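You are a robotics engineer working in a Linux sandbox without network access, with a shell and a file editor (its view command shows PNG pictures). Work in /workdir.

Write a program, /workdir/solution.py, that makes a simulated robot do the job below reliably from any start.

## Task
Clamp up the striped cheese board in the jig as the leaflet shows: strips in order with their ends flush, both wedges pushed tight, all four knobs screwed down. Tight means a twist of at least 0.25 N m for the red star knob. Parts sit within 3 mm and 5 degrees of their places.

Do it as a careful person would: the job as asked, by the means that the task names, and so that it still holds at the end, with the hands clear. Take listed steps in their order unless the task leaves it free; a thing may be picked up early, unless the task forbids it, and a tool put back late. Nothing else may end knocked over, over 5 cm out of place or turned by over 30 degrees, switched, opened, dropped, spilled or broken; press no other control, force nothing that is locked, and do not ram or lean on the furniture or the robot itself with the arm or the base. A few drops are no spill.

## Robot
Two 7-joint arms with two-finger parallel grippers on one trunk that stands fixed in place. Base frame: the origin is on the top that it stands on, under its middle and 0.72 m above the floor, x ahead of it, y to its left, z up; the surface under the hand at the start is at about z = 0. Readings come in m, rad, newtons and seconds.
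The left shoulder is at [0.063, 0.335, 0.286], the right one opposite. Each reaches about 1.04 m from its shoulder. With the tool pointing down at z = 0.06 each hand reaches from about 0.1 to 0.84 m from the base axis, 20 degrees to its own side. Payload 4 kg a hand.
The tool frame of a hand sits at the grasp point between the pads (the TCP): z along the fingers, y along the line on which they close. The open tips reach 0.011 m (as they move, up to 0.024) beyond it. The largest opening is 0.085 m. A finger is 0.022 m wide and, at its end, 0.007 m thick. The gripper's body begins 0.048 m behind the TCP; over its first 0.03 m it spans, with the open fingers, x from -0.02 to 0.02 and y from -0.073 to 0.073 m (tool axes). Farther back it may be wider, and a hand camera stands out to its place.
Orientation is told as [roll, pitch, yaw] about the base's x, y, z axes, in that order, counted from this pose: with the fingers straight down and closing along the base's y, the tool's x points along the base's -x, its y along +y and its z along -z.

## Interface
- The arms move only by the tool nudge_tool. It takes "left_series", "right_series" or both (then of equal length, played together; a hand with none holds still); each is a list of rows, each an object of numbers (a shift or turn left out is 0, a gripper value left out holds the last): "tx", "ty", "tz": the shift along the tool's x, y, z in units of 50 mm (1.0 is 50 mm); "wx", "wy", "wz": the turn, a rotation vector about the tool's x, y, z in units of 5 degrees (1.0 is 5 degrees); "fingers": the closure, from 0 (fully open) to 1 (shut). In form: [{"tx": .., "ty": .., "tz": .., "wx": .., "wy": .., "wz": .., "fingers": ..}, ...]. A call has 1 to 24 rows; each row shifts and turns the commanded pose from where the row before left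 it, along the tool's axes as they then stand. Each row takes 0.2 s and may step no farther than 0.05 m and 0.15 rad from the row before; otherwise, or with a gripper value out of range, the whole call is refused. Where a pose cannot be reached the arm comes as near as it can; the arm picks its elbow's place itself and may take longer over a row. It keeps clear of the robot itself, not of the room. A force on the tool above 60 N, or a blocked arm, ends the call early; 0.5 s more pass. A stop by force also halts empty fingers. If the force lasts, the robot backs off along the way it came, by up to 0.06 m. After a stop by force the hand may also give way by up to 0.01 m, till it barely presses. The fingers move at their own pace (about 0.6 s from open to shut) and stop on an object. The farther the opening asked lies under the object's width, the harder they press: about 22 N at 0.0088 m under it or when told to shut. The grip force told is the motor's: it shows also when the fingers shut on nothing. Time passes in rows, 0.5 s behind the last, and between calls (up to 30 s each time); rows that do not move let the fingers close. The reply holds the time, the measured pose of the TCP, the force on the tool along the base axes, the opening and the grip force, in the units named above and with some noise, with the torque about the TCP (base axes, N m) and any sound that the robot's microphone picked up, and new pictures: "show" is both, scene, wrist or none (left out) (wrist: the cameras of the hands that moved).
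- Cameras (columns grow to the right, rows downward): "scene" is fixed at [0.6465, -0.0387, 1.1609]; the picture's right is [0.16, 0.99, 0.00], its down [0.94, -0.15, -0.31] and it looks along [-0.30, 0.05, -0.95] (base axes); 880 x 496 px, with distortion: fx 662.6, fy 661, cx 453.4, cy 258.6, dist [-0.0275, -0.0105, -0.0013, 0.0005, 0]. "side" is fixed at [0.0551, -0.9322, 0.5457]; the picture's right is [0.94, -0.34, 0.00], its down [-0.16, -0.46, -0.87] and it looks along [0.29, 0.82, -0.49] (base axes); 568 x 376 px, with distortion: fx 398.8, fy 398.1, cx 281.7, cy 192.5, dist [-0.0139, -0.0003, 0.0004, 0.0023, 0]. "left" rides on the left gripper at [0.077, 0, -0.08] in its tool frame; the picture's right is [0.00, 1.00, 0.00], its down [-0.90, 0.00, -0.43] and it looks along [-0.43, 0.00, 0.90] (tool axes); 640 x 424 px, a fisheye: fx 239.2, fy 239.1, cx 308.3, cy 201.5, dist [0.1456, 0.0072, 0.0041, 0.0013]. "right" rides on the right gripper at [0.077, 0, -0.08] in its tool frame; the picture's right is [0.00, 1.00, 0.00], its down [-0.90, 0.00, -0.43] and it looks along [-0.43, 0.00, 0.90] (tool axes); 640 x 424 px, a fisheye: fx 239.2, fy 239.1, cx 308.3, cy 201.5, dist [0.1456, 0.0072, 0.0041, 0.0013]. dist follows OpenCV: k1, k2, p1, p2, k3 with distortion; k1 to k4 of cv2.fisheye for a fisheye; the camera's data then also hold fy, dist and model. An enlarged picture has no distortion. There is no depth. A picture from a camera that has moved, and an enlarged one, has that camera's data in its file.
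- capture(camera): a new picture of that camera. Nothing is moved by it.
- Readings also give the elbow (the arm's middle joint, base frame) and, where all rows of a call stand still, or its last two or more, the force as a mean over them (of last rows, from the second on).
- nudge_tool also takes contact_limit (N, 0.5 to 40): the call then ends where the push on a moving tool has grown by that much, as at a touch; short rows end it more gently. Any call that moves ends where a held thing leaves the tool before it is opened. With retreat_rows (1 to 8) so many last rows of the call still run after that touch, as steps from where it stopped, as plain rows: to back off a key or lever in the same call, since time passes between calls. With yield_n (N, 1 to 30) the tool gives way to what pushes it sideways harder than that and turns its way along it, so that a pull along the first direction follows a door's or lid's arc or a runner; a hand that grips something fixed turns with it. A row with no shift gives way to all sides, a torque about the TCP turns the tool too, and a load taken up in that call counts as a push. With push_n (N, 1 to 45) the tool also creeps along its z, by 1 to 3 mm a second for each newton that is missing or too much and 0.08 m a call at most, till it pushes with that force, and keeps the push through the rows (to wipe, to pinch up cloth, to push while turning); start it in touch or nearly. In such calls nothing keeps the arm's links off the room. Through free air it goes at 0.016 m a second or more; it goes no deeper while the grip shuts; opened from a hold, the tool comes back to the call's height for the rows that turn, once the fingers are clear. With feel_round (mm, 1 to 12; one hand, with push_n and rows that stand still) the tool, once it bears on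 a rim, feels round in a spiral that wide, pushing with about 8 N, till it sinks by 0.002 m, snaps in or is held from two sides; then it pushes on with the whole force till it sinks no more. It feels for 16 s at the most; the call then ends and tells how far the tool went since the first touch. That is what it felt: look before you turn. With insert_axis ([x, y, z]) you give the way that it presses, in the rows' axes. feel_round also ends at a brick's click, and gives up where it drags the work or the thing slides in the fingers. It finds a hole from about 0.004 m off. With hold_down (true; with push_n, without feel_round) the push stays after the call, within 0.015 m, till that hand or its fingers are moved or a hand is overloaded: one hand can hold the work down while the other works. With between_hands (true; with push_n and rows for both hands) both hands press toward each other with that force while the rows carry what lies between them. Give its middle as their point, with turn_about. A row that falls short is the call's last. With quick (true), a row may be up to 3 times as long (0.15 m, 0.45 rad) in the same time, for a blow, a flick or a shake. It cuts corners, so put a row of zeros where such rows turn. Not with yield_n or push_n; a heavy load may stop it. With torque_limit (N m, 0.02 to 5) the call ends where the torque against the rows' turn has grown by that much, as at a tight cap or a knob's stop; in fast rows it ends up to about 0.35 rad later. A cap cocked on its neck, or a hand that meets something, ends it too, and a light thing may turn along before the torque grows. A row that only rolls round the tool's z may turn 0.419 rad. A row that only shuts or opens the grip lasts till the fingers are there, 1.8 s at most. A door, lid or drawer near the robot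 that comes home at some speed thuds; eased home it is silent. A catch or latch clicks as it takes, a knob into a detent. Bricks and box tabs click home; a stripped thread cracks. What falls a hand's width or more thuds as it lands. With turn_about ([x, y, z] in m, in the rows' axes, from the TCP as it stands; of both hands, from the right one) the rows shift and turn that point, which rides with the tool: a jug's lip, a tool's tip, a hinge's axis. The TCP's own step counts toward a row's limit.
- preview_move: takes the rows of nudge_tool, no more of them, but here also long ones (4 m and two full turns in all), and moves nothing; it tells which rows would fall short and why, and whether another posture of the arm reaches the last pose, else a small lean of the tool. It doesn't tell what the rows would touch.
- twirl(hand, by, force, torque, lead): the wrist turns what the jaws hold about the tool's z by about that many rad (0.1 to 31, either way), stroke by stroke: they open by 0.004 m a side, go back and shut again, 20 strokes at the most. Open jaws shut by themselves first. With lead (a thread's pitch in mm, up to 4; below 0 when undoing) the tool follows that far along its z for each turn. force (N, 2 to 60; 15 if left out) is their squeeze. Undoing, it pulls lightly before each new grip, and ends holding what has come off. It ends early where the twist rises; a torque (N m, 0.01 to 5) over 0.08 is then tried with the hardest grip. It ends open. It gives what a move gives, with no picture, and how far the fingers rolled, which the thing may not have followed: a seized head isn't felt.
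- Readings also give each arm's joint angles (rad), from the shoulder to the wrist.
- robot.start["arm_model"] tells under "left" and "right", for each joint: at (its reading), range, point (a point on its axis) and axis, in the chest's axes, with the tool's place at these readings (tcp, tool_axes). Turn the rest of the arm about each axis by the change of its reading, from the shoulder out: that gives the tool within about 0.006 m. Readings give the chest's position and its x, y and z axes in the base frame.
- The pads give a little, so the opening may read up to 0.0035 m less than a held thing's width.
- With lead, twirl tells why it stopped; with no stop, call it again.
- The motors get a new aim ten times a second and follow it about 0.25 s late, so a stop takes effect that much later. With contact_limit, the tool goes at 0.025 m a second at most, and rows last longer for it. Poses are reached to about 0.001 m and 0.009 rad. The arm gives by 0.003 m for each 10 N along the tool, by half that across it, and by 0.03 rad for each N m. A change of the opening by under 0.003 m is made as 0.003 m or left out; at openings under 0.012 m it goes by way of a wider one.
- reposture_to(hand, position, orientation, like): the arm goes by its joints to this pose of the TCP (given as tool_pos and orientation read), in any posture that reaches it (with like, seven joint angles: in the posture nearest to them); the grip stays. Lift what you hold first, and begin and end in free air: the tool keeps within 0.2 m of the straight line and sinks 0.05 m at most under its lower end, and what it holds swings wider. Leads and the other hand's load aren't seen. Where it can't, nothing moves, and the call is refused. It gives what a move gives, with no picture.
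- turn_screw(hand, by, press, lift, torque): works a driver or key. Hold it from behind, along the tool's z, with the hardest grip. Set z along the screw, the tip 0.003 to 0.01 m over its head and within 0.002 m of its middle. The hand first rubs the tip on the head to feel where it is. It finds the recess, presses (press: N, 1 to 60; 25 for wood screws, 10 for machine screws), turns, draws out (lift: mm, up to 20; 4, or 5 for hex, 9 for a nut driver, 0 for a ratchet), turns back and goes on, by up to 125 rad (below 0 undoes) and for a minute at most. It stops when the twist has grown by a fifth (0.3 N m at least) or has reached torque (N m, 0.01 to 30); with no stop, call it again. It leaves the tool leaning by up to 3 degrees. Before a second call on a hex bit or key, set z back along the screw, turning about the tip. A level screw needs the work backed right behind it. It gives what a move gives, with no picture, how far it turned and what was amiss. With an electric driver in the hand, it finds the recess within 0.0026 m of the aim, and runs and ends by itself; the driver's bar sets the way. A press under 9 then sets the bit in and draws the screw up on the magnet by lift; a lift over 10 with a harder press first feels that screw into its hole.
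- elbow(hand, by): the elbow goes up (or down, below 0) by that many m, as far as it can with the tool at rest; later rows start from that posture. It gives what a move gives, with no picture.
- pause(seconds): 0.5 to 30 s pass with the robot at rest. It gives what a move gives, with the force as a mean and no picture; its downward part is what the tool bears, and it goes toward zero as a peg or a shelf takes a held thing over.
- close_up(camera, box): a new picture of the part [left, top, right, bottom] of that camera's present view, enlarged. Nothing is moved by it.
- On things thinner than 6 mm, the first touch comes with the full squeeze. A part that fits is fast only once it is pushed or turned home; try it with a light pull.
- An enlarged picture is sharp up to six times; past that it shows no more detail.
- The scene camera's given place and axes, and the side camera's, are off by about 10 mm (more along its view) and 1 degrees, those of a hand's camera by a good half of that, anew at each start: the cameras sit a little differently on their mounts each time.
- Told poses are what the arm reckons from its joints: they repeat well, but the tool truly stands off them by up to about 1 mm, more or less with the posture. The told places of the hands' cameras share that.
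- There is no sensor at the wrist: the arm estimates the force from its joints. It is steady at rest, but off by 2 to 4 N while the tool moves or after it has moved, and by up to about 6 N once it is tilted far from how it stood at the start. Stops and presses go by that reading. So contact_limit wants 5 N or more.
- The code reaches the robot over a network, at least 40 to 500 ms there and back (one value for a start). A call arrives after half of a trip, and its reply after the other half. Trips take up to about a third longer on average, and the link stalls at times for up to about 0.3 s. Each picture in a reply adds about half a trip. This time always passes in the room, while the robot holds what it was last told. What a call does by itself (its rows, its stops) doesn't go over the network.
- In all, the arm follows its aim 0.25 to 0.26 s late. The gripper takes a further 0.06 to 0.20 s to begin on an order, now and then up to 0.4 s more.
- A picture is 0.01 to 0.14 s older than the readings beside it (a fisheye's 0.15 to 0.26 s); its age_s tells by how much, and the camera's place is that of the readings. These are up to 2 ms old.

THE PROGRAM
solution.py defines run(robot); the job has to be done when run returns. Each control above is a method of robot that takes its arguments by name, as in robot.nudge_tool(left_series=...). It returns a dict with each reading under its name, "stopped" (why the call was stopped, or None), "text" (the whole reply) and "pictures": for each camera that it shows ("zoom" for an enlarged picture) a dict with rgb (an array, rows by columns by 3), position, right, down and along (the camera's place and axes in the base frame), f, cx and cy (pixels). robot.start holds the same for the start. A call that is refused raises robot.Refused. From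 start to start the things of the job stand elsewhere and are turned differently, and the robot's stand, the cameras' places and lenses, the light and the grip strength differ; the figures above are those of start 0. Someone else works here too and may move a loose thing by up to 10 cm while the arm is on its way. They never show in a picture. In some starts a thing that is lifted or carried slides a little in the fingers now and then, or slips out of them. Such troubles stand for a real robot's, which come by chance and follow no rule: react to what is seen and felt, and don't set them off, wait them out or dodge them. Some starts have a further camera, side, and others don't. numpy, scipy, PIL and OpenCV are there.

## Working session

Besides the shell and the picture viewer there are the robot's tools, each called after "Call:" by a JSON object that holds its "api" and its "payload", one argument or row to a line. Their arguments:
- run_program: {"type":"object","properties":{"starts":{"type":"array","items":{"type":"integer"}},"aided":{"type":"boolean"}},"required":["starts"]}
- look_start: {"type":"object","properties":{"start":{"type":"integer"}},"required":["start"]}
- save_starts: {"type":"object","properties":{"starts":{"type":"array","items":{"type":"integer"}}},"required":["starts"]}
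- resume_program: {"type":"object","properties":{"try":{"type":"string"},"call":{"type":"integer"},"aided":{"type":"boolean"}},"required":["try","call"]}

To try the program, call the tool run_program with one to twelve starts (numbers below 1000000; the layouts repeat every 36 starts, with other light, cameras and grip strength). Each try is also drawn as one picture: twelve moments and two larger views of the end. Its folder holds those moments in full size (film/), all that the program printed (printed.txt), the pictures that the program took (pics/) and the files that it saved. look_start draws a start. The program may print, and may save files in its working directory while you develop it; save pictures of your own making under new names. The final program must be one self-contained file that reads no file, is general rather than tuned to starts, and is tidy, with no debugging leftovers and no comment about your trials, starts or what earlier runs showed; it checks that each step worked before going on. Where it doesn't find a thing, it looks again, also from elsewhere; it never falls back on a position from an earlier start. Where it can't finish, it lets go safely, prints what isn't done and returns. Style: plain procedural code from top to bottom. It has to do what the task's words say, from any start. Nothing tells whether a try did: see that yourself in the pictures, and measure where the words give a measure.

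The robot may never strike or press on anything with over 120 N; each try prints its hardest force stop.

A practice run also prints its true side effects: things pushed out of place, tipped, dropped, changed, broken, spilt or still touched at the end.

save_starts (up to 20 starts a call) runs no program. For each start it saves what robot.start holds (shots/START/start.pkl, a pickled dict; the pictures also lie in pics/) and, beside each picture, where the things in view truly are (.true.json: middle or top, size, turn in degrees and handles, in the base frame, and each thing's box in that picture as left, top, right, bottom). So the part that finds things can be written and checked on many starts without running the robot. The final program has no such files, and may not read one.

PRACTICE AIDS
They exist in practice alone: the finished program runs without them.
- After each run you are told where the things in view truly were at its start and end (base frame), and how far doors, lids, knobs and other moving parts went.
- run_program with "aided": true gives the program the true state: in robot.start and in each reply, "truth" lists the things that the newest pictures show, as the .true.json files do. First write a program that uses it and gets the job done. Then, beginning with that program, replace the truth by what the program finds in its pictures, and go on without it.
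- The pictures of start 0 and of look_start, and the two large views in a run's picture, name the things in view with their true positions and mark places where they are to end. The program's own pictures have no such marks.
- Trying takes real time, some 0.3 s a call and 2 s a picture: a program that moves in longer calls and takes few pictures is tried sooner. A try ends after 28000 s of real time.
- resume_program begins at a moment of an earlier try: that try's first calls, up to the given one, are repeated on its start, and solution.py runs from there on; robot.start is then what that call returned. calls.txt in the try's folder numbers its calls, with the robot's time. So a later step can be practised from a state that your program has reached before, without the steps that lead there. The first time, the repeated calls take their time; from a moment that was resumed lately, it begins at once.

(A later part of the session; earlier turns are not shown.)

Call:
{"api": "run_program", "payload": {
  "starts": [48,49,50,51,52,53,54,55,56,57,58,59]
}}

```text
start 48: the program ran to its end; ended at 2724 s after 1292 calls; force stops 0; side effects: none; picture: runs/038_start48/film.png
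truly, at the start (base frame, m): walnut strip middle [0.232, 0.717, 0.013], turned -109.0 degrees; maple strip middle [0.16, 0.043, 0.01], turned 90.0 degrees; padauk strip middle [0.484, 0.7, 0.01], turned -172.0 degrees; maple strip middle [0.654, 0.053, 0.01], turned -136.0 degrees; walnut strip middle [0.318, 0.861, 0.016], turned -95.0 degrees; cherry strip middle [0.331, 0.16, 0.016], turned -88.0 degrees; walnut strip middle [0.223, 0.612, 0.013], turned -89.0 degrees; maple strip middle [0.323, 0.796, 0.016], turned -89.0 degrees; padauk strip middle [0.47, 0.06, 0.01], turned 12.0 degrees; maple strip middle [0.318, 0.655, 0.016], turned -88.0 degrees; walnut strip middle [0.384, -0.047, 0.016], turned -9.0 degrees; pressure bar middle [0.192, -0.081, 0.009], turned 14.0 degrees; yellow wedge middle [0.676, 0.152, 0.016], turned -71.0 degrees; clamping caul middle [0.492, 0.451, 0.012], turned -94.0 degrees; yellow wedge middle [0.462, 0.189, 0.016], turned -114.0 degrees; clamping caul middle [0.524, 0.033, 0.012], turned -91.0 degrees
truly, at the end (base frame, m): walnut strip middle [0.348, 0.365, 0.028], turned -90.0 degrees; maple strip middle [0.347, 0.51, 0.028], turned 90.0 degrees; padauk strip middle [0.348, 0.496, 0.028], turned -90.0 degrees; maple strip middle [0.347, 0.482, 0.028], turned -90.0 degrees; walnut strip middle [0.347, 0.467, 0.028], turned -90.0 degrees; cherry strip middle [0.347, 0.445, 0.028], turned -90.0 degrees; walnut strip middle [0.347, 0.525, 0.028], turned 90.0 degrees; maple strip middle [0.348, 0.38, 0.028], turned 90.0 degrees; padauk strip middle [0.348, 0.394, 0.028], turned 90.0 degrees; maple strip middle [0.348, 0.408, 0.028], turned -90.0 degrees; walnut strip middle [0.348, 0.423, 0.028], turned 90.0 degrees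; pressure bar middle [0.347, 0.349, 0.027], turned 90.0 degrees; yellow wedge middle [0.322, 0.332, 0.034], turned -85.0 degrees; clamping caul middle [0.414, 0.42, 0.049], turned 90.0 degrees; yellow wedge middle [0.374, 0.332, 0.034], turned -96.0 degrees; clamping caul middle [0.283, 0.42, 0.049], turned 90.0 degrees
The board is clamped up.
time 2724 real 3272 11 surveys

start 49: the program ran to its end; ended at 1742 s after 984 calls; force stops 0; side effects: none; picture: runs/038_start49/film.png
truly, at the start (base frame, m): walnut strip middle [0.319, 0.404, 0.016], turned -93.0 degrees; maple strip middle [0.299, -0.117, 0.015], turned -75.0 degrees; padauk strip middle [0.315, 0.509, 0.016], turned -94.0 degrees; maple strip middle [0.385, -0.476, 0.01], turned -93.0 degrees; walnut strip middle [0.519, 0.44, 0.01], turned -92.0 degrees; cherry strip middle [0.34, -0.188, 0.016], turned -94.0 degrees; walnut strip middle [0.35, 0.265, 0.016], turned 75.0 degrees; maple strip middle [0.316, 0.455, 0.016], turned -89.0 degrees; padauk strip middle [0.315, -0.275, 0.016], turned 89.0 degrees; maple strip middle [0.331, 0.356, 0.016], turned -98.0 degrees; walnut strip middle [0.333, -0.237, 0.016], turned -91.0 degrees; pressure bar middle [0.35, -0.37, 0.015], turned -92.0 degrees; yellow wedge middle [0.47, -0.314, 0.016], turned -141.0 degrees; clamping caul middle [0.462, -0.062, 0.012], turned 88.0 degrees; yellow wedge middle [0.346, -0.319, 0.016], turned 61.0 degrees; clamping caul middle [0.542, -0.313, 0.012], turned -93.0 degrees
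truly, at the end (base frame, m): walnut strip middle [0.348, 0.175, 0.028], turned -90.0 degrees; maple strip middle [0.347, 0.03, 0.028], turned -90.0 degrees; padauk strip middle [0.348, 0.146, 0.028], turned -90.0 degrees; maple strip middle [0.348, 0.132, 0.028], turned -90.0 degrees; walnut strip middle [0.348, 0.073, 0.028], turned -90.0 degrees; cherry strip middle [0.348, 0.095, 0.028], turned -90.0 degrees; walnut strip middle [0.348, 0.117, 0.028], turned 90.0 degrees; maple strip middle [0.348, 0.058, 0.028], turned -90.0 degrees; padauk strip middle [0.348, 0.044, 0.028], turned -90.0 degrees; maple strip middle [0.348, 0.16, 0.028], turned -90.0 degrees; walnut strip middle [0.348, 0.015, 0.028], turned -90.0 degrees; pressure bar middle [0.349, -0.001, 0.027], turned 90.0 degrees; yellow wedge middle [0.322, -0.019, 0.034], turned -85.0 degrees; clamping caul middle [0.283, 0.069, 0.049], turned -90.0 degrees; yellow wedge middle [0.375, -0.019, 0.034], turned 84.0 degrees; clamping caul middle [0.414, 0.069, 0.049], turned 90.0 degrees
The board is clamped up.
time 1742 real 2219 2 surveys

start 50: the program ran to its end; ended at 1942 s after 892 calls; force stops 0; side effects: none; picture: runs/038_start50/film.png
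truly, at the start (base frame, m): walnut strip middle [0.334, 0.412, 0.016], turned -88.0 degrees; maple strip middle [0.344, -0.117, 0.016], turned -92.0 degrees; padauk strip middle [0.326, 0.543, 0.01], turned -82.0 degrees; maple strip middle [0.248, -0.353, 0.014], turned -91.0 degrees; walnut strip middle [0.322, 0.465, 0.016], turned -96.0 degrees; cherry strip middle [0.343, -0.183, 0.016], turned -93.0 degrees; walnut strip middle [0.337, 0.27, 0.016], turned -94.0 degrees; maple strip middle [0.255, 0.365, 0.014], turned -91.0 degrees; padauk strip middle [0.301, -0.275, 0.016], turned 85.0 degrees; maple strip middle [0.331, 0.318, 0.016], turned -89.0 degrees; walnut strip middle [0.233, -0.234, 0.013], turned -90.0 degrees; pressure bar middle [0.409, -0.444, 0.009], turned 128.0 degrees; yellow wedge middle [0.474, -0.249, 0.016], turned 162.0 degrees; clamping caul middle [0.484, 0.094, 0.012], turned -85.0 degrees; yellow wedge middle [0.636, -0.231, 0.016], turned 11.0 degrees; clamping caul middle [0.537, -0.28, 0.012], turned -89.0 degrees
truly, at the end (base frame, m): walnut strip middle [0.348, 0.175, 0.028], turned -90.0 degrees; maple strip middle [0.348, 0.16, 0.028], turned -90.0 degrees; padauk strip middle [0.348, 0.146, 0.028], turned -90.0 degrees; maple strip middle [0.348, 0.058, 0.028], turned -90.0 degrees; walnut strip middle [0.348, 0.073, 0.028], turned -90.0 degrees; cherry strip middle [0.348, 0.095, 0.028], turned -90.0 degrees; walnut strip middle [0.348, 0.117, 0.028], turned -90.0 degrees; maple strip middle [0.348, 0.03, 0.028], turned -90.0 degrees; padauk strip middle [0.348, 0.044, 0.028], turned 90.0 degrees; maple strip middle [0.348, 0.132, 0.028], turned -90.0 degrees; walnut strip middle [0.348, 0.015, 0.028], turned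 -90.0 degrees; pressure bar middle [0.348, -0.001, 0.027], turned -90.0 degrees; yellow wedge middle [0.375, -0.019, 0.034], turned 84.0 degrees; clamping caul middle [0.282, 0.07, 0.049], turned -90.0 degrees; yellow wedge middle [0.322, -0.018, 0.034], turned -85.0 degrees; clamping caul middle [0.414, 0.071, 0.049], turned 90.0 degrees
The board is clamped up.
time 1942 real 2467 2 surveys

start 51: the program ran to its end; ended at 1954 s after 898 calls; force stops 0; side effects: none; picture: runs/038_start51/film.png
truly, at the start (base frame, m): walnut strip middle [0.335, 0.349, 0.016], turned -94.0 degrees; maple strip middle [0.139, -0.108, 0.01], turned -108.0 degrees; padauk strip middle [0.245, 0.311, 0.014], turned -91.0 degrees; maple strip middle [0.37, -0.374, 0.016], turned 97.0 degrees; walnut strip middle [0.391, 0.439, 0.016], turned -84.0 degrees; cherry strip middle [0.346, -0.238, 0.016], turned -90.0 degrees; walnut strip middle [0.335, 0.202, 0.016], turned -96.0 degrees; maple strip middle [0.441, 0.388, 0.013], turned -89.0 degrees; padauk strip middle [0.325, -0.328, 0.016], turned -91.0 degrees; maple strip middle [0.336, 0.255, 0.016], turned -91.0 degrees; walnut strip middle [0.336, -0.295, 0.016], turned -91.0 degrees; pressure bar middle [0.188, -0.425, 0.009], turned 66.0 degrees; yellow wedge middle [0.456, -0.171, 0.016], turned 94.0 degrees; clamping caul middle [0.506, 0.009, 0.012], turned -91.0 degrees; yellow wedge middle [0.647, -0.233, 0.016], turned -98.0 degrees; clamping caul middle [0.541, -0.331, 0.012], turned -91.0 degrees
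truly, at the end (base frame, m): walnut strip middle [0.348, 0.125, 0.028], turned -90.0 degrees; maple strip middle [0.348, -0.02, 0.028], turned -90.0 degrees; padauk strip middle [0.348, 0.096, 0.028], turned -90.0 degrees; maple strip middle [0.348, 0.082, 0.028], turned 90.0 degrees; walnut strip middle [0.348, 0.067, 0.028], turned -90.0 degrees; cherry strip middle [0.348, 0.045, 0.028], turned -90.0 degrees; walnut strip middle [0.348, 0.023, 0.028], turned -90.0 degrees; maple strip middle [0.348, 0.008, 0.028], turned -90.0 degrees; padauk strip middle [0.348, -0.006, 0.028], turned -90.0 degrees; maple strip middle [0.348, 0.11, 0.028], turned -90.0 degrees; walnut strip middle [0.348, -0.035, 0.028], turned -90.0 degrees; pressure bar middle [0.347, -0.051, 0.027], turned 90.0 degrees; yellow wedge middle [0.322, -0.068, 0.034], turned -85.0 degrees; clamping caul middle [0.282, 0.02, 0.049], turned -90.0 degrees; yellow wedge middle [0.374, -0.068, 0.034], turned 84.0 degrees; clamping caul middle [0.413, 0.019, 0.049], turned 90.0 degrees
The board is clamped up.
time 1954 real 2336 1 surveys

start 52: the program ran to its end; ended at 1969 s after 843 calls; force stops 0; side effects: none; picture: runs/038_start52/film.png
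truly, at the start (base frame, m): walnut strip middle [0.33, 0.404, 0.016], turned -91.0 degrees; maple strip middle [0.332, -0.115, 0.016], turned -93.0 degrees; padauk strip middle [0.334, 0.365, 0.016], turned -90.0 degrees; maple strip middle [0.322, -0.308, 0.016], turned 63.0 degrees; walnut strip middle [0.338, 0.543, 0.007], turned 92.0 degrees; cherry strip middle [0.332, -0.183, 0.016], turned -88.0 degrees; walnut strip middle [0.243, 0.25, 0.014], turned -75.0 degrees; maple strip middle [0.283, 0.446, 0.016], turned 81.0 degrees; padauk strip middle [0.255, -0.471, 0.01], turned 84.0 degrees; maple strip middle [0.316, 0.324, 0.016], turned -87.0 degrees; walnut strip middle [0.333, -0.237, 0.016], turned -91.0 degrees; pressure bar middle [0.333, -0.387, 0.015], turned -87.0 degrees; yellow wedge middle [0.472, -0.146, 0.016], turned -94.0 degrees; clamping caul middle [0.5, 0.071, 0.012], turned -95.0 degrees; yellow wedge middle [0.611, -0.231, 0.016], turned -58.0 degrees; clamping caul middle [0.537, -0.288, 0.012], turned -86.0 degrees
truly, at the end (base frame, m): walnut strip middle [0.348, 0.073, 0.028], turned -90.0 degrees; maple strip middle [0.348, 0.132, 0.028], turned -90.0 degrees; padauk strip middle [0.348, 0.146, 0.028], turned -90.0 degrees; maple strip middle [0.348, 0.16, 0.028], turned 90.0 degrees; walnut strip middle [0.348, 0.015, 0.028], turned 90.0 degrees; cherry strip middle [0.348, 0.095, 0.028], turned -90.0 degrees; walnut strip middle [0.348, 0.117, 0.028], turned -90.0 degrees; maple strip middle [0.348, 0.03, 0.028], turned 90.0 degrees; padauk strip middle [0.348, 0.044, 0.028], turned 90.0 degrees; maple strip middle [0.348, 0.058, 0.028], turned -90.0 degrees; walnut strip middle [0.348, 0.175, 0.028], turned -90.0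 degrees; pressure bar middle [0.348, -0.001, 0.027], turned -90.0 degrees; yellow wedge middle [0.321, -0.019, 0.034], turned -86.0 degrees; clamping caul middle [0.282, 0.07, 0.049], turned -90.0 degrees; yellow wedge middle [0.374, -0.018, 0.034], turned 85.0 degrees; clamping caul middle [0.414, 0.07, 0.049], turned 90.0 degrees
The board is clamped up.
time 1969 real 2404 1 surveys

start 53: the program ran to its end; ended at 2106 s after 1051 calls; force stops 0; side effects: none; picture: runs/038_start53/film.png
truly, at the start (base frame, m): walnut strip middle [0.33, 0.354, 0.016], turned -91.0 degrees; maple strip middle [0.144, -0.104, 0.01], turned 87.0 degrees; padauk strip middle [0.248, 0.309, 0.014], turned -80.0 degrees; maple strip middle [0.171, -0.401, 0.01], turned 86.0 degrees; walnut strip middle [0.406, 0.491, 0.007], turned 96.0 degrees; cherry strip middle [0.332, -0.219, 0.016], turned -93.0 degrees; walnut strip middle [0.333, 0.213, 0.016], turned -85.0 degrees; maple strip middle [0.564, 0.332, 0.01], turned -177.0 degrees; padauk strip middle [0.272, -0.356, 0.015], turned 84.0 degrees; maple strip middle [0.314, 0.257, 0.016], turned -88.0 degrees; walnut strip middle [0.347, -0.282, 0.016], turned -84.0 degrees; pressure bar middle [0.303, -0.484, 0.012], turned -123.0 degrees; yellow wedge middle [0.465, -0.352, 0.016], turned 6.0 degrees; clamping caul middle [0.499, 0.025, 0.012], turned -91.0 degrees; yellow wedge middle [0.469, -0.229, 0.016], turned -158.0 degrees; clamping caul middle [0.549, -0.374, 0.012], turned -79.0 degrees
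truly, at the end (base frame, m): walnut strip middle [0.348, 0.067, 0.028], turned -90.0 degrees; maple strip middle [0.348, 0.008, 0.028], turned 90.0 degrees; padauk strip middle [0.348, 0.096, 0.028], turned -90.0 degrees; maple strip middle [0.348, -0.02, 0.028], turned 90.0 degrees; walnut strip middle [0.348, -0.035, 0.028], turned 90.0 degrees; cherry strip middle [0.348, 0.045, 0.028], turned -90.0 degrees; walnut strip middle [0.348, 0.125, 0.028], turned -90.0 degrees; maple strip middle [0.348, 0.082, 0.028], turned 90.0 degrees; padauk strip middle [0.348, -0.006, 0.028], turned 90.0 degrees; maple strip middle [0.348, 0.11, 0.028], turned -90.0 degrees; walnut strip middle [0.348, 0.023, 0.028], turned -90.0 degrees; pressure bar middle [0.35, -0.051, 0.027], turned 89.0 degrees; yellow wedge middle [0.322, -0.068, 0.034], turned -85.0 degrees; clamping caul middle [0.414, 0.02, 0.049], turned -90.0 degrees; yellow wedge middle [0.375, -0.069, 0.034], turned 86.0 degrees; clamping caul middle [0.282, 0.02, 0.049], turned 90.0 degrees
The board is clamped up.
time 2106 real 2688 5 surveys

start 54: the program ran to its end; ended at 1810 s after 864 calls; force stops 0; side effects: none; picture: runs/038_start54/film.png
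truly, at the start (base frame, m): walnut strip middle [0.314, 0.376, 0.016], turned -91.0 degrees; maple strip middle [0.256, -0.498, 0.01], turned 106.0 degrees; padauk strip middle [0.444, 0.312, 0.013], turned -95.0 degrees; maple strip middle [0.349, -0.17, 0.016], turned -96.0 degrees; walnut strip middle [0.317, 0.467, 0.016], turned -93.0 degrees; cherry strip middle [0.275, -0.265, 0.016], turned 106.0 degrees; walnut strip middle [0.329, 0.218, 0.016], turned -87.0 degrees; maple strip middle [0.408, 0.418, 0.014], turned 87.0 degrees; padauk strip middle [0.329, -0.348, 0.016], turned -89.0 degrees; maple strip middle [0.337, 0.267, 0.016], turned -90.0 degrees; walnut strip middle [0.171, 0.009, 0.01], turned -5.0 degrees; pressure bar middle [0.331, -0.397, 0.015], turned -84.0 degrees; yellow wedge middle [0.507, -0.242, 0.016], turned 60.0 degrees; clamping caul middle [0.499, 0.017, 0.012], turned -89.0 degrees; yellow wedge middle [0.466, -0.476, 0.016], turned -104.0 degrees; clamping caul middle [0.583, -0.362, 0.012], turned -165.0 degrees
truly, at the end (base frame, m): walnut strip middle [0.348, -0.035, 0.028], turned -90.0 degrees; maple strip middle [0.348, -0.02, 0.028], turned -90.0 degrees; padauk strip middle [0.347, -0.006, 0.028], turned -90.0 degrees; maple strip middle [0.347, 0.008, 0.028], turned -90.0 degrees; walnut strip middle [0.348, 0.067, 0.028], turned -90.0 degrees; cherry strip middle [0.348, 0.045, 0.028], turned -90.0 degrees; walnut strip middle [0.348, 0.125, 0.028], turned -90.0 degrees; maple strip middle [0.348, 0.082, 0.028], turned 90.0 degrees; padauk strip middle [0.348, 0.096, 0.028], turned -90.0 degrees; maple strip middle [0.348, 0.11, 0.028], turned -90.0 degrees; walnut strip middle [0.348, 0.023, 0.028],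 turned -90.0 degrees; pressure bar middle [0.349, -0.051, 0.027], turned -90.0 degrees; yellow wedge middle [0.374, -0.068, 0.034], turned 85.0 degrees; clamping caul middle [0.283, 0.02, 0.049], turned 90.0 degrees; yellow wedge middle [0.322, -0.068, 0.034], turned -85.0 degrees; clamping caul middle [0.415, 0.02, 0.049], turned -90.0 degrees
The board is clamped up.
time 1810 real 2290 1 surveys

start 55: the program ran to its end; ended at 1497 s after 847 calls; force stops 0; side effects: none; picture: runs/038_start55/film.png
truly, at the start (base frame, m): walnut strip middle [0.393, 0.414, 0.015], turned 93.0 degrees; maple strip middle [0.326, -0.129, 0.016], turned -89.0 degrees; padauk strip middle [0.32, 0.367, 0.016], turned -91.0 degrees; maple strip middle [0.258, -0.459, 0.01], turned -109.0 degrees; walnut strip middle [0.311, 0.451, 0.016], turned -86.0 degrees; cherry strip middle [0.278, -0.191, 0.016], turned -88.0 degrees; walnut strip middle [0.328, 0.25, 0.016], turned -91.0 degrees; maple strip middle [0.568, 0.468, 0.01], turned -150.0 degrees; padauk strip middle [0.228, -0.279, 0.013], turned -67.0 degrees; maple strip middle [0.257, 0.325, 0.014], turned -89.0 degrees; walnut strip middle [0.655, -0.21, 0.01], turned 138.0 degrees; pressure bar middle [0.537, -0.409, 0.009], turned -113.0 degrees; yellow wedge middle [0.463, -0.184, 0.016], turned -90.0 degrees; clamping caul middle [0.502, -0.005, 0.012], turned -86.0 degrees; yellow wedge middle [0.41, -0.419, 0.016], turned 158.0 degrees; clamping caul middle [0.575, -0.323, 0.012], turned 2.0 degrees
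truly, at the end (base frame, m): walnut strip middle [0.348, 0.175, 0.028], turned 90.0 degrees; maple strip middle [0.348, 0.16, 0.028], turned -90.0 degrees; padauk strip middle [0.348, 0.146, 0.028], turned -90.0 degrees; maple strip middle [0.348, 0.03, 0.028], turned -90.0 degrees; walnut strip middle [0.348, 0.117, 0.028], turned -90.0 degrees; cherry strip middle [0.348, 0.095, 0.028], turned 90.0 degrees; walnut strip middle [0.348, 0.015, 0.028], turned -90.0 degrees; maple strip middle [0.348, 0.132, 0.028], turned -90.0 degrees; padauk strip middle [0.348, 0.044, 0.028], turned -90.0 degrees; maple strip middle [0.348, 0.058, 0.028], turned -90.0 degrees; walnut strip middle [0.348, 0.073, 0.028], turned -90.0 degrees; pressure bar middle [0.348, -0.001, 0.027], turned -90.0 degrees; yellow wedge middle [0.374, -0.018, 0.034], turned 85.0 degrees; clamping caul middle [0.281, 0.07, 0.049], turned 90.0 degrees; yellow wedge middle [0.323, -0.018, 0.034], turned -85.0 degrees; clamping caul middle [0.415, 0.07, 0.049], turned 90.0 degrees
The board is clamped up.
time 1497 real 1910 1 surveys

start 56: the program ran to its end; ended at 1963 s after 902 calls; force stops 0; side effects: none; picture: runs/038_start56/film.png
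truly, at the start (base frame, m): walnut strip middle [0.33, 0.354, 0.016], turned -91.0 degrees; maple strip middle [0.346, -0.175, 0.016], turned -95.0 degrees; padauk strip middle [0.341, 0.32, 0.016], turned -90.0 degrees; maple strip middle [0.344, -0.393, 0.016], turned -83.0 degrees; walnut strip middle [0.422, 0.472, 0.014], turned 88.0 degrees; cherry strip middle [0.316, -0.231, 0.016], turned -92.0 degrees; walnut strip middle [0.251, 0.204, 0.014], turned -72.0 degrees; maple strip middle [0.333, 0.394, 0.016], turned -91.0 degrees; padauk strip middle [0.346, -0.335, 0.016], turned 86.0 degrees; maple strip middle [0.348, 0.271, 0.016], turned -87.0 degrees; walnut strip middle [0.34, -0.276, 0.016], turned -86.0 degrees; pressure bar middle [0.234, -0.461, 0.011], turned -100.0 degrees; yellow wedge middle [0.508, -0.226, 0.016], turned -160.0 degrees; clamping caul middle [0.494, 0.042, 0.012], turned -84.0 degrees; yellow wedge middle [0.612, -0.286, 0.016], turned -128.0 degrees; clamping caul middle [0.504, -0.414, 0.012], turned -109.0 degrees
truly, at the end (base frame, m): walnut strip middle [0.348, -0.035, 0.028], turned -90.0 degrees; maple strip middle [0.348, -0.02, 0.028], turned 90.0 degrees; padauk strip middle [0.348, -0.006, 0.028], turned -90.0 degrees; maple strip middle [0.348, 0.11, 0.028], turned -90.0 degrees; walnut strip middle [0.348, 0.125, 0.028], turned 90.0 degrees; cherry strip middle [0.348, 0.045, 0.028], turned -90.0 degrees; walnut strip middle [0.348, 0.067, 0.028], turned 90.0 degrees; maple strip middle [0.348, 0.008, 0.028], turned -90.0 degrees; padauk strip middle [0.348, 0.096, 0.028], turned 90.0 degrees; maple strip middle [0.348, 0.082, 0.028], turned -90.0 degrees; walnut strip middle [0.348, 0.023, 0.028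], turned -90.0 degrees; pressure bar middle [0.347, -0.051, 0.027], turned -90.0 degrees; yellow wedge middle [0.374, -0.068, 0.034], turned 85.0 degrees; clamping caul middle [0.283, 0.02, 0.049], turned -90.0 degrees; yellow wedge middle [0.323, -0.068, 0.034], turned -85.0 degrees; clamping caul middle [0.415, 0.02, 0.049], turned 90.0 degrees
The board is clamped up.
time 1963 real 2435 2 surveys

start 57: the program ran to its end; ended at 1734 s after 908 calls; force stops 0; side effects: none; picture: runs/038_start57/film.png
truly, at the start (base frame, m): walnut strip middle [0.321, 0.402, 0.016], turned -96.0 degrees; maple strip middle [0.327, -0.113, 0.016], turned -90.0 degrees; padauk strip middle [0.333, 0.532, 0.01], turned -89.0 degrees; maple strip middle [0.333, -0.442, 0.013], turned 61.0 degrees; walnut strip middle [0.333, 0.494, 0.016], turned -89.0 degrees; cherry strip middle [0.329, -0.179, 0.016], turned -96.0 degrees; walnut strip middle [0.343, 0.258, 0.016], turned -99.0 degrees; maple strip middle [0.336, 0.455, 0.016], turned -85.0 degrees; padauk strip middle [0.339, -0.303, 0.016], turned -98.0 degrees; maple strip middle [0.218, 0.342, 0.013], turned -97.0 degrees; walnut strip middle [0.327, -0.233, 0.016], turned -87.0 degrees; pressure bar middle [0.319, -0.345, 0.015], turned -90.0 degrees; yellow wedge middle [0.444, -0.193, 0.016], turned 11.0 degrees; clamping caul middle [0.493, 0.057, 0.012], turned -97.0 degrees; yellow wedge middle [0.51, -0.233, 0.016], turned -110.0 degrees; clamping caul middle [0.576, -0.35, 0.012], turned -153.0 degrees
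truly, at the end (base frame, m): walnut strip middle [0.348, 0.175, 0.028], turned -90.0 degrees; maple strip middle [0.348, 0.03, 0.028], turned 90.0 degrees; padauk strip middle [0.348, 0.146, 0.028], turned -90.0 degrees; maple strip middle [0.348, 0.058, 0.028], turned 90.0 degrees; walnut strip middle [0.348, 0.117, 0.028], turned -90.0 degrees; cherry strip middle [0.348, 0.095, 0.028], turned -90.0 degrees; walnut strip middle [0.348, 0.015, 0.028], turned -90.0 degrees; maple strip middle [0.348, 0.16, 0.028], turned -90.0 degrees; padauk strip middle [0.348, 0.044, 0.028], turned -90.0 degrees; maple strip middle [0.348, 0.132, 0.028], turned -90.0 degrees; walnut strip middle [0.348, 0.073, 0.028], turned -90.0 degrees; pressure bar middle [0.347, -0.001, 0.027], turned -90.0 degrees; yellow wedge middle [0.374, -0.018, 0.034], turned 85.0 degrees; clamping caul middle [0.283, 0.071, 0.049], turned -90.0 degrees; yellow wedge middle [0.323, -0.018, 0.034], turned -85.0 degrees; clamping caul middle [0.415, 0.071, 0.049], turned -90.0 degrees
The board is clamped up.
time 1734 real 2237 2 surveys

start 58: the program ran to its end; ended at 1630 s after 874 calls; force stops 0; side effects: none; picture: runs/038_start58/film.png
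truly, at the start (base frame, m): walnut strip middle [0.506, 0.481, 0.01], turned 90.0 degrees; maple strip middle [0.282, -0.282, 0.016], turned 90.0 degrees; padauk strip middle [0.336, 0.31, 0.016], turned -89.0 degrees; maple strip middle [0.259, -0.156, 0.014], turned 76.0 degrees; walnut strip middle [0.417, 0.427, 0.014], turned -102.0 degrees; cherry strip middle [0.346, -0.232, 0.016], turned -85.0 degrees; walnut strip middle [0.242, 0.202, 0.014], turned -91.0 degrees; maple strip middle [0.304, 0.369, 0.016], turned -98.0 degrees; padauk strip middle [0.323, -0.347, 0.016], turned -88.0 degrees; maple strip middle [0.345, 0.267, 0.016], turned -91.0 degrees; walnut strip middle [0.252, -0.517, 0.01], turned -84.0 degrees; pressure bar middle [0.317, -0.411, 0.015], turned -92.0 degrees; yellow wedge middle [0.463, -0.306, 0.016], turned -56.0 degrees; clamping caul middle [0.476, 0.016, 0.012], turned -90.0 degrees; yellow wedge middle [0.632, -0.257, 0.016], turned -128.0 degrees; clamping caul middle [0.571, -0.378, 0.012], turned -177.0 degrees
truly, at the end (base frame, m): walnut strip middle [0.348, 0.125, 0.028], turned 90.0 degrees; maple strip middle [0.347, 0.008, 0.028], turned -90.0 degrees; padauk strip middle [0.348, 0.096, 0.028], turned -90.0 degrees; maple strip middle [0.348, -0.02, 0.028], turned -90.0 degrees; walnut strip middle [0.348, 0.067, 0.028], turned -90.0 degrees; cherry strip middle [0.348, 0.045, 0.028], turned -90.0 degrees; walnut strip middle [0.348, -0.035, 0.028], turned -90.0 degrees; maple strip middle [0.348, 0.082, 0.028], turned -90.0 degrees; padauk strip middle [0.347, -0.006, 0.028], turned -90.0 degrees; maple strip middle [0.348, 0.11, 0.028], turned -90.0 degrees; walnut strip middle [0.347, 0.023, 0.028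], turned 90.0 degrees; pressure bar middle [0.348, -0.051, 0.027], turned -90.0 degrees; yellow wedge middle [0.323, -0.068, 0.034], turned -85.0 degrees; clamping caul middle [0.283, 0.02, 0.049], turned -90.0 degrees; yellow wedge middle [0.375, -0.069, 0.034], turned 85.0 degrees; clamping caul middle [0.414, 0.02, 0.049], turned -90.0 degrees
The board is clamped up.
time 1630 real 2039 1 surveys

start 59: the program ran to its end; ended at 1807 s after 931 calls; force stops 0; side effects: none; picture: runs/038_start59/film.png
truly, at the start (base frame, m): walnut strip middle [0.348, 0.365, 0.016], turned -93.0 degrees; maple strip middle [0.269, -0.155, 0.015], turned 88.0 degrees; padauk strip middle [0.328, 0.314, 0.016], turned -84.0 degrees; maple strip middle [0.319, -0.399, 0.016], turned -88.0 degrees; walnut strip middle [0.449, 0.423, 0.013], turned 85.0 degrees; cherry strip middle [0.327, -0.208, 0.016], turned -96.0 degrees; walnut strip middle [0.266, 0.209, 0.015], turned 105.0 degrees; maple strip middle [0.262, 0.436, 0.015], turned 100.0 degrees; padauk strip middle [0.443, -0.353, 0.013], turned -91.0 degrees; maple strip middle [0.338, 0.273, 0.016], turned -87.0 degrees; walnut strip middle [0.315, -0.26, 0.016], turned -87.0 degrees; pressure bar middle [0.244, -0.441, 0.013], turned -91.0 degrees; yellow wedge middle [0.477, -0.231, 0.016], turned 4.0 degrees; clamping caul middle [0.478, -0.019, 0.012], turned -92.0 degrees; yellow wedge middle [0.461, -0.414, 0.016], turned -170.0 degrees; clamping caul middle [0.606, -0.372, 0.012], turned -87.0 degrees
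truly, at the end (base frame, m): walnut strip middle [0.348, 0.067, 0.028], turned -90.0 degrees; maple strip middle [0.348, -0.02, 0.028], turned 90.0 degrees; padauk strip middle [0.348, 0.096, 0.028], turned -90.0 degrees; maple strip middle [0.348, 0.008, 0.028], turned -90.0 degrees; walnut strip middle [0.348, 0.023, 0.028], turned 90.0 degrees; cherry strip middle [0.348, 0.045, 0.028], turned -90.0 degrees; walnut strip middle [0.348, -0.035, 0.028], turned -90.0 degrees; maple strip middle [0.348, 0.082, 0.028], turned 90.0 degrees; padauk strip middle [0.348, -0.006, 0.028], turned -90.0 degrees; maple strip middle [0.348, 0.11, 0.028], turned -90.0 degrees; walnut strip middle [0.348, 0.125, 0.028], turned -90.0 degrees; pressure bar middle [0.348, -0.051, 0.027], turned -90.0 degrees; yellow wedge middle [0.375, -0.068, 0.034], turned 85.0 degrees; clamping caul middle [0.281, 0.02, 0.049], turned -90.0 degrees; yellow wedge middle [0.322, -0.068, 0.034], turned -85.0 degrees; clamping caul middle [0.414, 0.02, 0.049], turned 90.0 degrees
The board is clamped up.
time 1807 real 2290 3 surveys
```

```bash
cd /workdir; ls; wc -l src/*.py; ls runs | tail -20
```

```text
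C.pkl
J.pkl
ba.py
base.py
build.py
e.py
e0.npy
e1.npy
e1.py
e2.py
e3.py
ed.py
exp.py
exp_body.py
fake.py
kl.sh
knobs.pkl
ld.py
lib.py
mont.py
mot.py
old
pics
plot_layout.py
runs
sh.py
shots
show.py
solution.py
src
src_0927a
src_0927b
src_0927c
src_0927d
src_0927e
start0
t.py
t10.py
t11.py
t12.py
t13.py
t14.py
t15.py
t16.py
t17.py
t18.py
t19.py
t2.py
t20.py
t21.py
t3.py
t4.py
t5.py
t6.py
t7.py
t8.py
t9.py
tr.py
v
  235 src/a_motion.py
   75 src/b_camera.py
   92 src/c_fit.py
   64 src/d_jig.py
  239 src/f_find.py
  159 src/g_space.py
  106 src/h_survey.py
  499 src/i_grasp.py
  344 src/j_lay.py
   86 src/m_run.py
   70 src/z_dev.py
 1969 total
033_start44
033_start45
033_start46
033_start47
034_start38
035_start38
036_start38
037_start38
038_start48
038_start49
038_start50
038_start51
038_start52
038_start53
038_start54
038_start55
038_start56
038_start57
038_start58
038_start59
```

```bash
cd /workdir; cat src/a_motion.py src/b_camera.py
```

```text
"""Clamp up the striped cheese board in its jig, as the leaflet shows.

The hand cameras are calibrated on the jig, the loose parts are found by colour and outline, and every
part is looked at before it is taken, in the hand, and where it has been put.
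"""
from itertools import product
from types import SimpleNamespace

import cv2
import numpy as np
from scipy.optimize import least_squares
from scipy.spatial.transform import Rotation

PI = np.pi
DOWN = np.diag([-1.0, 1.0, -1.0])
SHOULDER = {"left": np.array([0.063, 0.335, 0.286]), "right": np.array([0.063, -0.335, 0.286])}
OTHER = {"left": "right", "right": "left"}
SIDE = {"left": 1.0, "right": -1.0}
UPPER_ARM, FOREARM, WRIST, HOVER = 0.4208, 0.3143, 0.3095, 0.08

# How far the arm gives sideways for each newton.
GIVE = 0.00065

# The jig, in its own frame: x along the strips toward the end stop, y toward the fence.
FLOOR, TOP, PACK, FENCE, STOP = 0.018, 0.036, 0.037, 0.1122, 0.0803
PEG_X, PEG_Y = 0.024, -0.1035
STUD_X, STUD_Y, STUD_TOP = 0.066, 0.136, 0.076
TAPER = np.arctan(0.0045 / 0.05)

# From the jig's middle to that of a tight wedge: a millimetre deeper than the leaflet draws it, so that the two all but meet.
WEDGE_IN = 0.026

# A stroke on a knob ends at this twist, which is well over what counts as tight.
TORQUE = 0.6

# A knob's turn from one lobe to the next, its thread's pitch, and how far it runs down the stud.
LOBE, PITCH, THREAD = 2 * PI / 5, 0.00125, 0.0075

# The low rails that are screwed down beside it: x, y and length.
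RAILS = [(x, y, length) for x in (-0.065, 0.035) for y, length in ((0.3135, 0.277), (-0.325, 0.304))]

# From the fence outward.
ORDER = ["walnut", "maple", "padauk", "maple", "walnut", "cherry", "walnut", "maple", "padauk", "maple", "walnut", "bar"]

# For each kind of part: colour, length, width, height and how many there are.
KINDS = {
    "caul": ("pale", 0.296, 0.022, 0.024, 2), "maple": ("pale", 0.160, 0.016, 0.019, 4),
    "walnut": ("walnut", 0.160, 0.014, 0.019, 4), "padauk": ("red", 0.160, 0.012, 0.019, 2),
    "cherry": ("cherry", 0.160, 0.030, 0.019, 1), "bar": ("blue", 0.160, 0.018, 0.018, 1),
    "wedge": ("yellow", 0.050, 0.021, 0.032, 2), "knob": ("red", 0.038, 0.0365, 0.022, 4),
}

# How far a knob is tipped over in each way it can lie (on its hub, on hub and rim, on its edge, on its face),
# and how high its middle then is.
KNOB_LIES = {0.0: 0.011, 0.9: 0.0133, PI / 2: 0.0168, PI: 0.011}

# For each colour: brightness, red over green, green over blue (logarithms, after white balance).
COLOURS = {
    "mat": [(3.0, -0.2, 0.12), (3.6, -0.27, 0.17), (4.5, -0.23, 0.19), (5.3, -0.15, 0.15)],
    "grey": [(5.35, 0.0, 0.0), (5.55, -0.06, -0.1)],
    "pale": [(4.2, 0.09, 0.16), (5.1, 0.09, 0.2), (5.4, 0.05, 0.14), (5.51, 0.04, 0.11), (5.57, 0.0, 0.01)],
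    "pine": [(4.4, 0.3, 0.54), (4.75, 0.25, 0.44), (5.0, 0.19, 0.38), (5.2, 0.15, 0.34), (5.5, 0.09, 0.27)],
    "walnut": [(3.9, 0.36, 0.33), (4.7, 0.33, 0.31), (5.25, 0.22, 0.25), (5.5, 0.22, 0.3)],
    "red": [(4.1, 1.1, 0.33), (4.7, 0.85, 0.3), (5.0, 0.68, 0.3), (5.3, 0.4, 0.25)],
    "pink": [(5.1, 0.7, 0.16), (5.3, 0.4, 0.1), (5.47, 0.2, 0.04)],
    "blush": [(4.6, 0.28, 0.06), (5.3, 0.18, 0.04), (5.5, 0.12, 0.03)],
    "cherry": [(4.5, 0.5, 0.71), (5.1, 0.34, 0.62), (5.3, 0.22, 0.55)],
    "yellow": [(4.0, 0.2, 1.0), (4.65, 0.21, 1.1), (5.1, 0.12, 0.88), (5.3, 0.04, 0.65)],
    "blue": [(4.4, -0.47, -0.42), (5.1, -0.42, -0.27)],
}

# The other colours that a kind takes on in glare or under a tinted light, and how much they count.
TINTS = {"walnut": {"pine": 0.4}, "maple": {"pine": 0.6, "blush": 0.4}, "caul": {"pine": 0.3, "blush": 0.7},
         "padauk": {"pink": 1, "blush": 0.7}, "knob": {"pink": 1, "blush": 1}}
HUE = {name: i for i, name in enumerate(COLOURS)}

# Parts of a hand camera's view: ahead of the fingers, round them, and from the picture's top down to them.
AHEAD, CLOSE, WIDE = (143, 0, 473, 210), (158, 30, 458, 330), (138, 0, 478, 340)

# What the program knows at the moment.
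W = SimpleNamespace()


def log(*words): pass  # DEV


# ---------------------------------------------------------------- poses: [x, y, z, yaw, pitch, roll]


def turn(vector):
    return Rotation.from_rotvec(vector).as_matrix()


def wrap(angle, period=2 * PI):
    return (angle + period / 2) % period - period / 2


def frame(pose):
    """Axes of a thing."""
    (cy, cp, cr), (sy, sp, sr) = np.cos(pose[3:]), np.sin(pose[3:])
    return np.array([[cy * cp, cy * sp * sr - sy * cr, cy * sp * cr + sy * sr],
                     [sy * cp, sy * sp * sr + cy * cr, sy * sp * cr - cy * sr], [-sp, cp * sr, cp * cr]])


def axes(pose):
    """Axes of a tool, which points down at zero pitch and roll."""
    return frame(pose) @ DOWN


def pose_from(position, matrix):
    return np.r_[position, np.arctan2(matrix[1, 0], matrix[0, 0]), -np.arcsin(np.clip(matrix[2, 0], -1, 1)),
                 np.arctan2(matrix[2, 1], matrix[2, 2])]


def placed(pose, points):
    return pose[:3] + np.asarray(points) @ frame(pose).T


def chain(pose, inner):
    """A pose that is given in the frame of another, in the base frame."""
    return pose_from(placed(pose, inner[:3]), frame(pose) @ frame(inner))


def within(pose, outer):
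    """A pose in the frame of another."""
    return pose_from((pose[:3] - outer[:3]) @ frame(outer), frame(outer).T @ frame(pose))


def undo(pose):
    return within(np.zeros(6), pose)


def raised(pose, by):
    return pose + [0, 0, by, 0, 0, 0]


def bearing(hand, point):
    return np.arctan2(point[1] - SHOULDER[hand][1], point[0] - SHOULDER[hand][0])


def wrist(pose):
    return pose[:3] + WRIST * frame(pose)[:, 2]


def wound(pose, middle):
    """The same pose, with the one of its equal yaws that lies nearest to middle."""
    return np.r_[pose[:3], middle + wrap(pose[3] - middle), pose[4:]]


def for_arm(hand, pose):
    """The same pose, with its yaw within the travel of the arm's last joint."""
    return wound(pose, bearing(hand, wrist(pose)) - PI)


def strain(hand, pose):
    """How near the arm is to its limits at a pose: 0 at ease, endless out of reach."""
    reach = wrist(pose) - SHOULDER[hand]
    span, heading = np.linalg.norm(reach), np.arctan2(reach[1], reach[0])
    twist = abs(pose[3] + PI - heading)
    if not 0.25 < span < 0.722 or twist > 3.0:
        return np.inf
    slope = np.arccos((span ** 2 + FOREARM ** 2 - UPPER_ARM ** 2) / (2 * span * FOREARM)) - np.arcsin(reach[2] / span)
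    bend = np.arccos(np.clip(frame(pose)[:, 2] @ [-np.cos(heading) * np.cos(slope), -np.sin(heading) * np.cos(slope), np.sin(slope)], -1, 1))
    return 3 * max(0, twist - 2.4) + 40 * max(0, 0.275 - span, span - 0.70) + 10 * max(0, bend - 1.9)


# ---------------------------------------------------------------- moving


def call(name, **arguments):
    W.read = getattr(W.robot, name)(**arguments)
    note(name, arguments)  # DEV
    return W.read


def measured(hand):
    return wound(np.r_[W.read[hand + "_tool_pos"], W.read[hand + "_orientation"][::-1]], W.aim[hand][3])


def opening_of(hand):
    return W.read[hand + "_gripper_width"]


def between(start, end, step, angle):
    change = end - start
    count = int(max(1, np.ceil(np.linalg.norm(change[:3]) / step), np.ceil(np.abs(change[3:]).sum() / angle)))
    return start + change * np.arange(1, count + 1)[:, None] / count


def move(hand, *poses, opening=None, step=0.048, settle=0, **options):
    """Go through the poses; False where the arm was stopped or fell short."""
    rows, start, last = [], W.aim[hand], W.aim[hand]
    for pose in poses:
        for point in between(last, pose, step, 0.145):
            shift = axes(last).T @ (point[:3] - last[:3]) / 0.05
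            twist = Rotation.from_matrix(axes(last).T @ axes(point)).as_rotvec() / np.radians(5)
            rows.append(dict(zip(("tx", "ty", "tz", "wx", "wy", "wz"), np.r_[shift, twist].tolist())))
            last = point
    rows += [{} for _ in range(settle if rows else 1)]
    if opening is not None:
        rows[0]["fingers"] = float(np.clip(1 - opening / 0.085, 0, 1))
    stopped = None
    for first in range(0, len(rows), 24):
        stopped = stopped or call("nudge_tool", **{hand + "_series": rows[first:first + 24]}, **options)["stopped"]
    W.aim[hand], way = last, (last - start)[:3]
    error = np.abs(measured(hand) - last)
    if stopped and "row's line" in stopped and way.any():
        W.aim[hand] = start + (last - start) * ((measured(hand) - start)[:3] @ way) / (way @ way)
        return False
    if stopped or (poses and not options and (error[:3].max() > 0.01 or error[3:].max() > 0.06)):
        log('move ended', hand, stopped, last, measured(hand), W.read[hand + '_joint angles'])  # DEV
        W.aim[hand] = measured(hand)
        return False
    return True


def reposture(hand, pose, like):
    """Go by the joints to a pose in free air; this also ends any drift between the arm's own aim and the one kept here."""
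    try:
        call("reposture_to", hand=hand, position=pose[:3].tolist(), orientation=wrap(pose[:2:-1]).tolist(), like=list(like))
    except W.robot.Refused:
        log('REFUSED', traceback.format_exc()[-200:])  # DEV
        return False
    W.aim[hand] = pose if not W.read["stopped"] else measured(hand)
    return not W.read["stopped"]


def rest_pose(hand):
    heading = 0.7 * SIDE[hand]
    return np.r_[SHOULDER[hand][:2] + 0.36 * np.array([np.cos(heading), np.sin(heading)]), 0.33, heading - PI, 0, 0]


def straighten(hand):
    """Take up the plain elbow-up posture at the place of rest."""
    reposture(hand, rest_pose(hand), [-0.7, 0.2, 0.0, 1.6, 0.0, 1.35, 0.0])


# ---------------------------------------------------------------- pictures


def camera(view, mount=None):
    """Place and axes of the camera that took a view, with its mount's error taken out."""
    if mount is None:
        mount = W.mount[view.hand]
    if view.known[0] is not mount:
        view.known = mount, (view.place + view.axes @ mount[:3], view.axes @ turn(mount[3:]))
    return view.known[1]


def project(view, points, mount=None):
    place, directions = camera(view, mount)
    local = (points - place) @ directions
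    return view.middle + view.focal * local[..., :2] / np.maximum(local[..., 2:], 1e-3)


def sample(image, pixels):
    flat = pixels.reshape(len(pixels), -1, 2).astype(np.float32)
    return cv2.remap(image, flat, None, cv2.INTER_LINEAR).reshape(pixels.shape[:-1] + image.shape[2:])


def grid(low, high, cell, height):
    x, y = np.meshgrid(np.arange(low[0], high[0], cell), np.arange(low[1], high[1], cell), indexing="ij")
    return np.stack([x, y, np.full_like(x, height)], -1)


def make_view(hand, picture, pose, opening):
    """A picture with its camera's data, its tones for finding edges, and a mask that leaves out the fingers."""
    left, _, right = np.linalg.svd(np.c_[picture["right"], picture["down"], picture["along"]])
    view = SimpleNamespace(hand=hand, place=np.array(picture["position"]), axes=left @ right, focal=picture["f"],
                           middle=np.array([picture["cx"], picture["cy"]]), rgb=picture["rgb"], known=(None, None))
    logs = np.log(cv2.GaussianBlur(view.rgb.astype(np.float32), (0, 0), 0.7) + 25)
    view.tones = logs @ np.float32([[0.4, 1.5, 0.0], [0.4, -1.5, -1.0], [0.2, 0.0, 1.0]])
    view.clear = np.ones(view.rgb.shape[:2], np.float32)
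    half = opening / 2
    levels = [(0.026, half - 0.001, half + 0.011), (-0.02, half - 0.001, half + 0.026), (-0.05, 0, 0.07)]
    for side in (-1, 1):
        finger = np.array([[x, side * y, z] for z, *span in levels for y in span for x in (-0.014, 0.014)])
        cv2.fillConvexPoly(view.clear, cv2.convexHull(np.int32(project(view, pose[:3] + finger @ axes(pose).T))), 0)
    return view


def snap(hand, box=CLOSE):
    picture = W.robot.close_up(camera=hand, box=list(box))["pictures"]["zoom"]
    keep(hand, picture, box)  # DEV
    return make_view(hand, picture, measured(hand), opening_of(hand))


def hues(view, points):
    """How far each point's colour agrees with each of the known colours; all zero where it is not in sight."""
    pixels = project(view, points)
    rgb = sample(view.rgb, pixels)
    logs = np.log(np.where(rgb > 250, 255, np.minimum(rgb / W.white[view.hand], 255)) + 8, dtype=np.float32)
    light, red, green = logs.mean(-1), logs[..., 0] - logs[..., 1], logs[..., 1] - logs[..., 2]
    shares = []
    for table in COLOURS.values():
        levels, reds, greens = np.transpose(table)
        a, b = np.interp(light, levels, reds), np.interp(light, levels, greens)
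        shares.append(1 / (1 + ((red - a) ** 2 + (green - b) ** 2) / (0.07 + 0.1 * np.hypot(a, b)) ** 2) ** 3)
    shares = np.stack(shares, -1)
    return np.float32(shares / shares.sum(-1, keepdims=True) * (sample(view.clear, pixels) > 0.99)[..., None])


def fused_hues(views, points):
    """The colours at these points over several views, the steepest counting most."""
    total = 0
    for view in views:
        sight = camera(view)[0] - points
        steep = sight[..., 2] / np.linalg.norm(sight, axis=-1)
        total = total + hues(view, points) * np.float32(np.clip(steep - 0.6, 0, 1) ** 2)[..., None]
    return total / np.maximum(total.sum(-1, keepdims=True), 1e-4)
```

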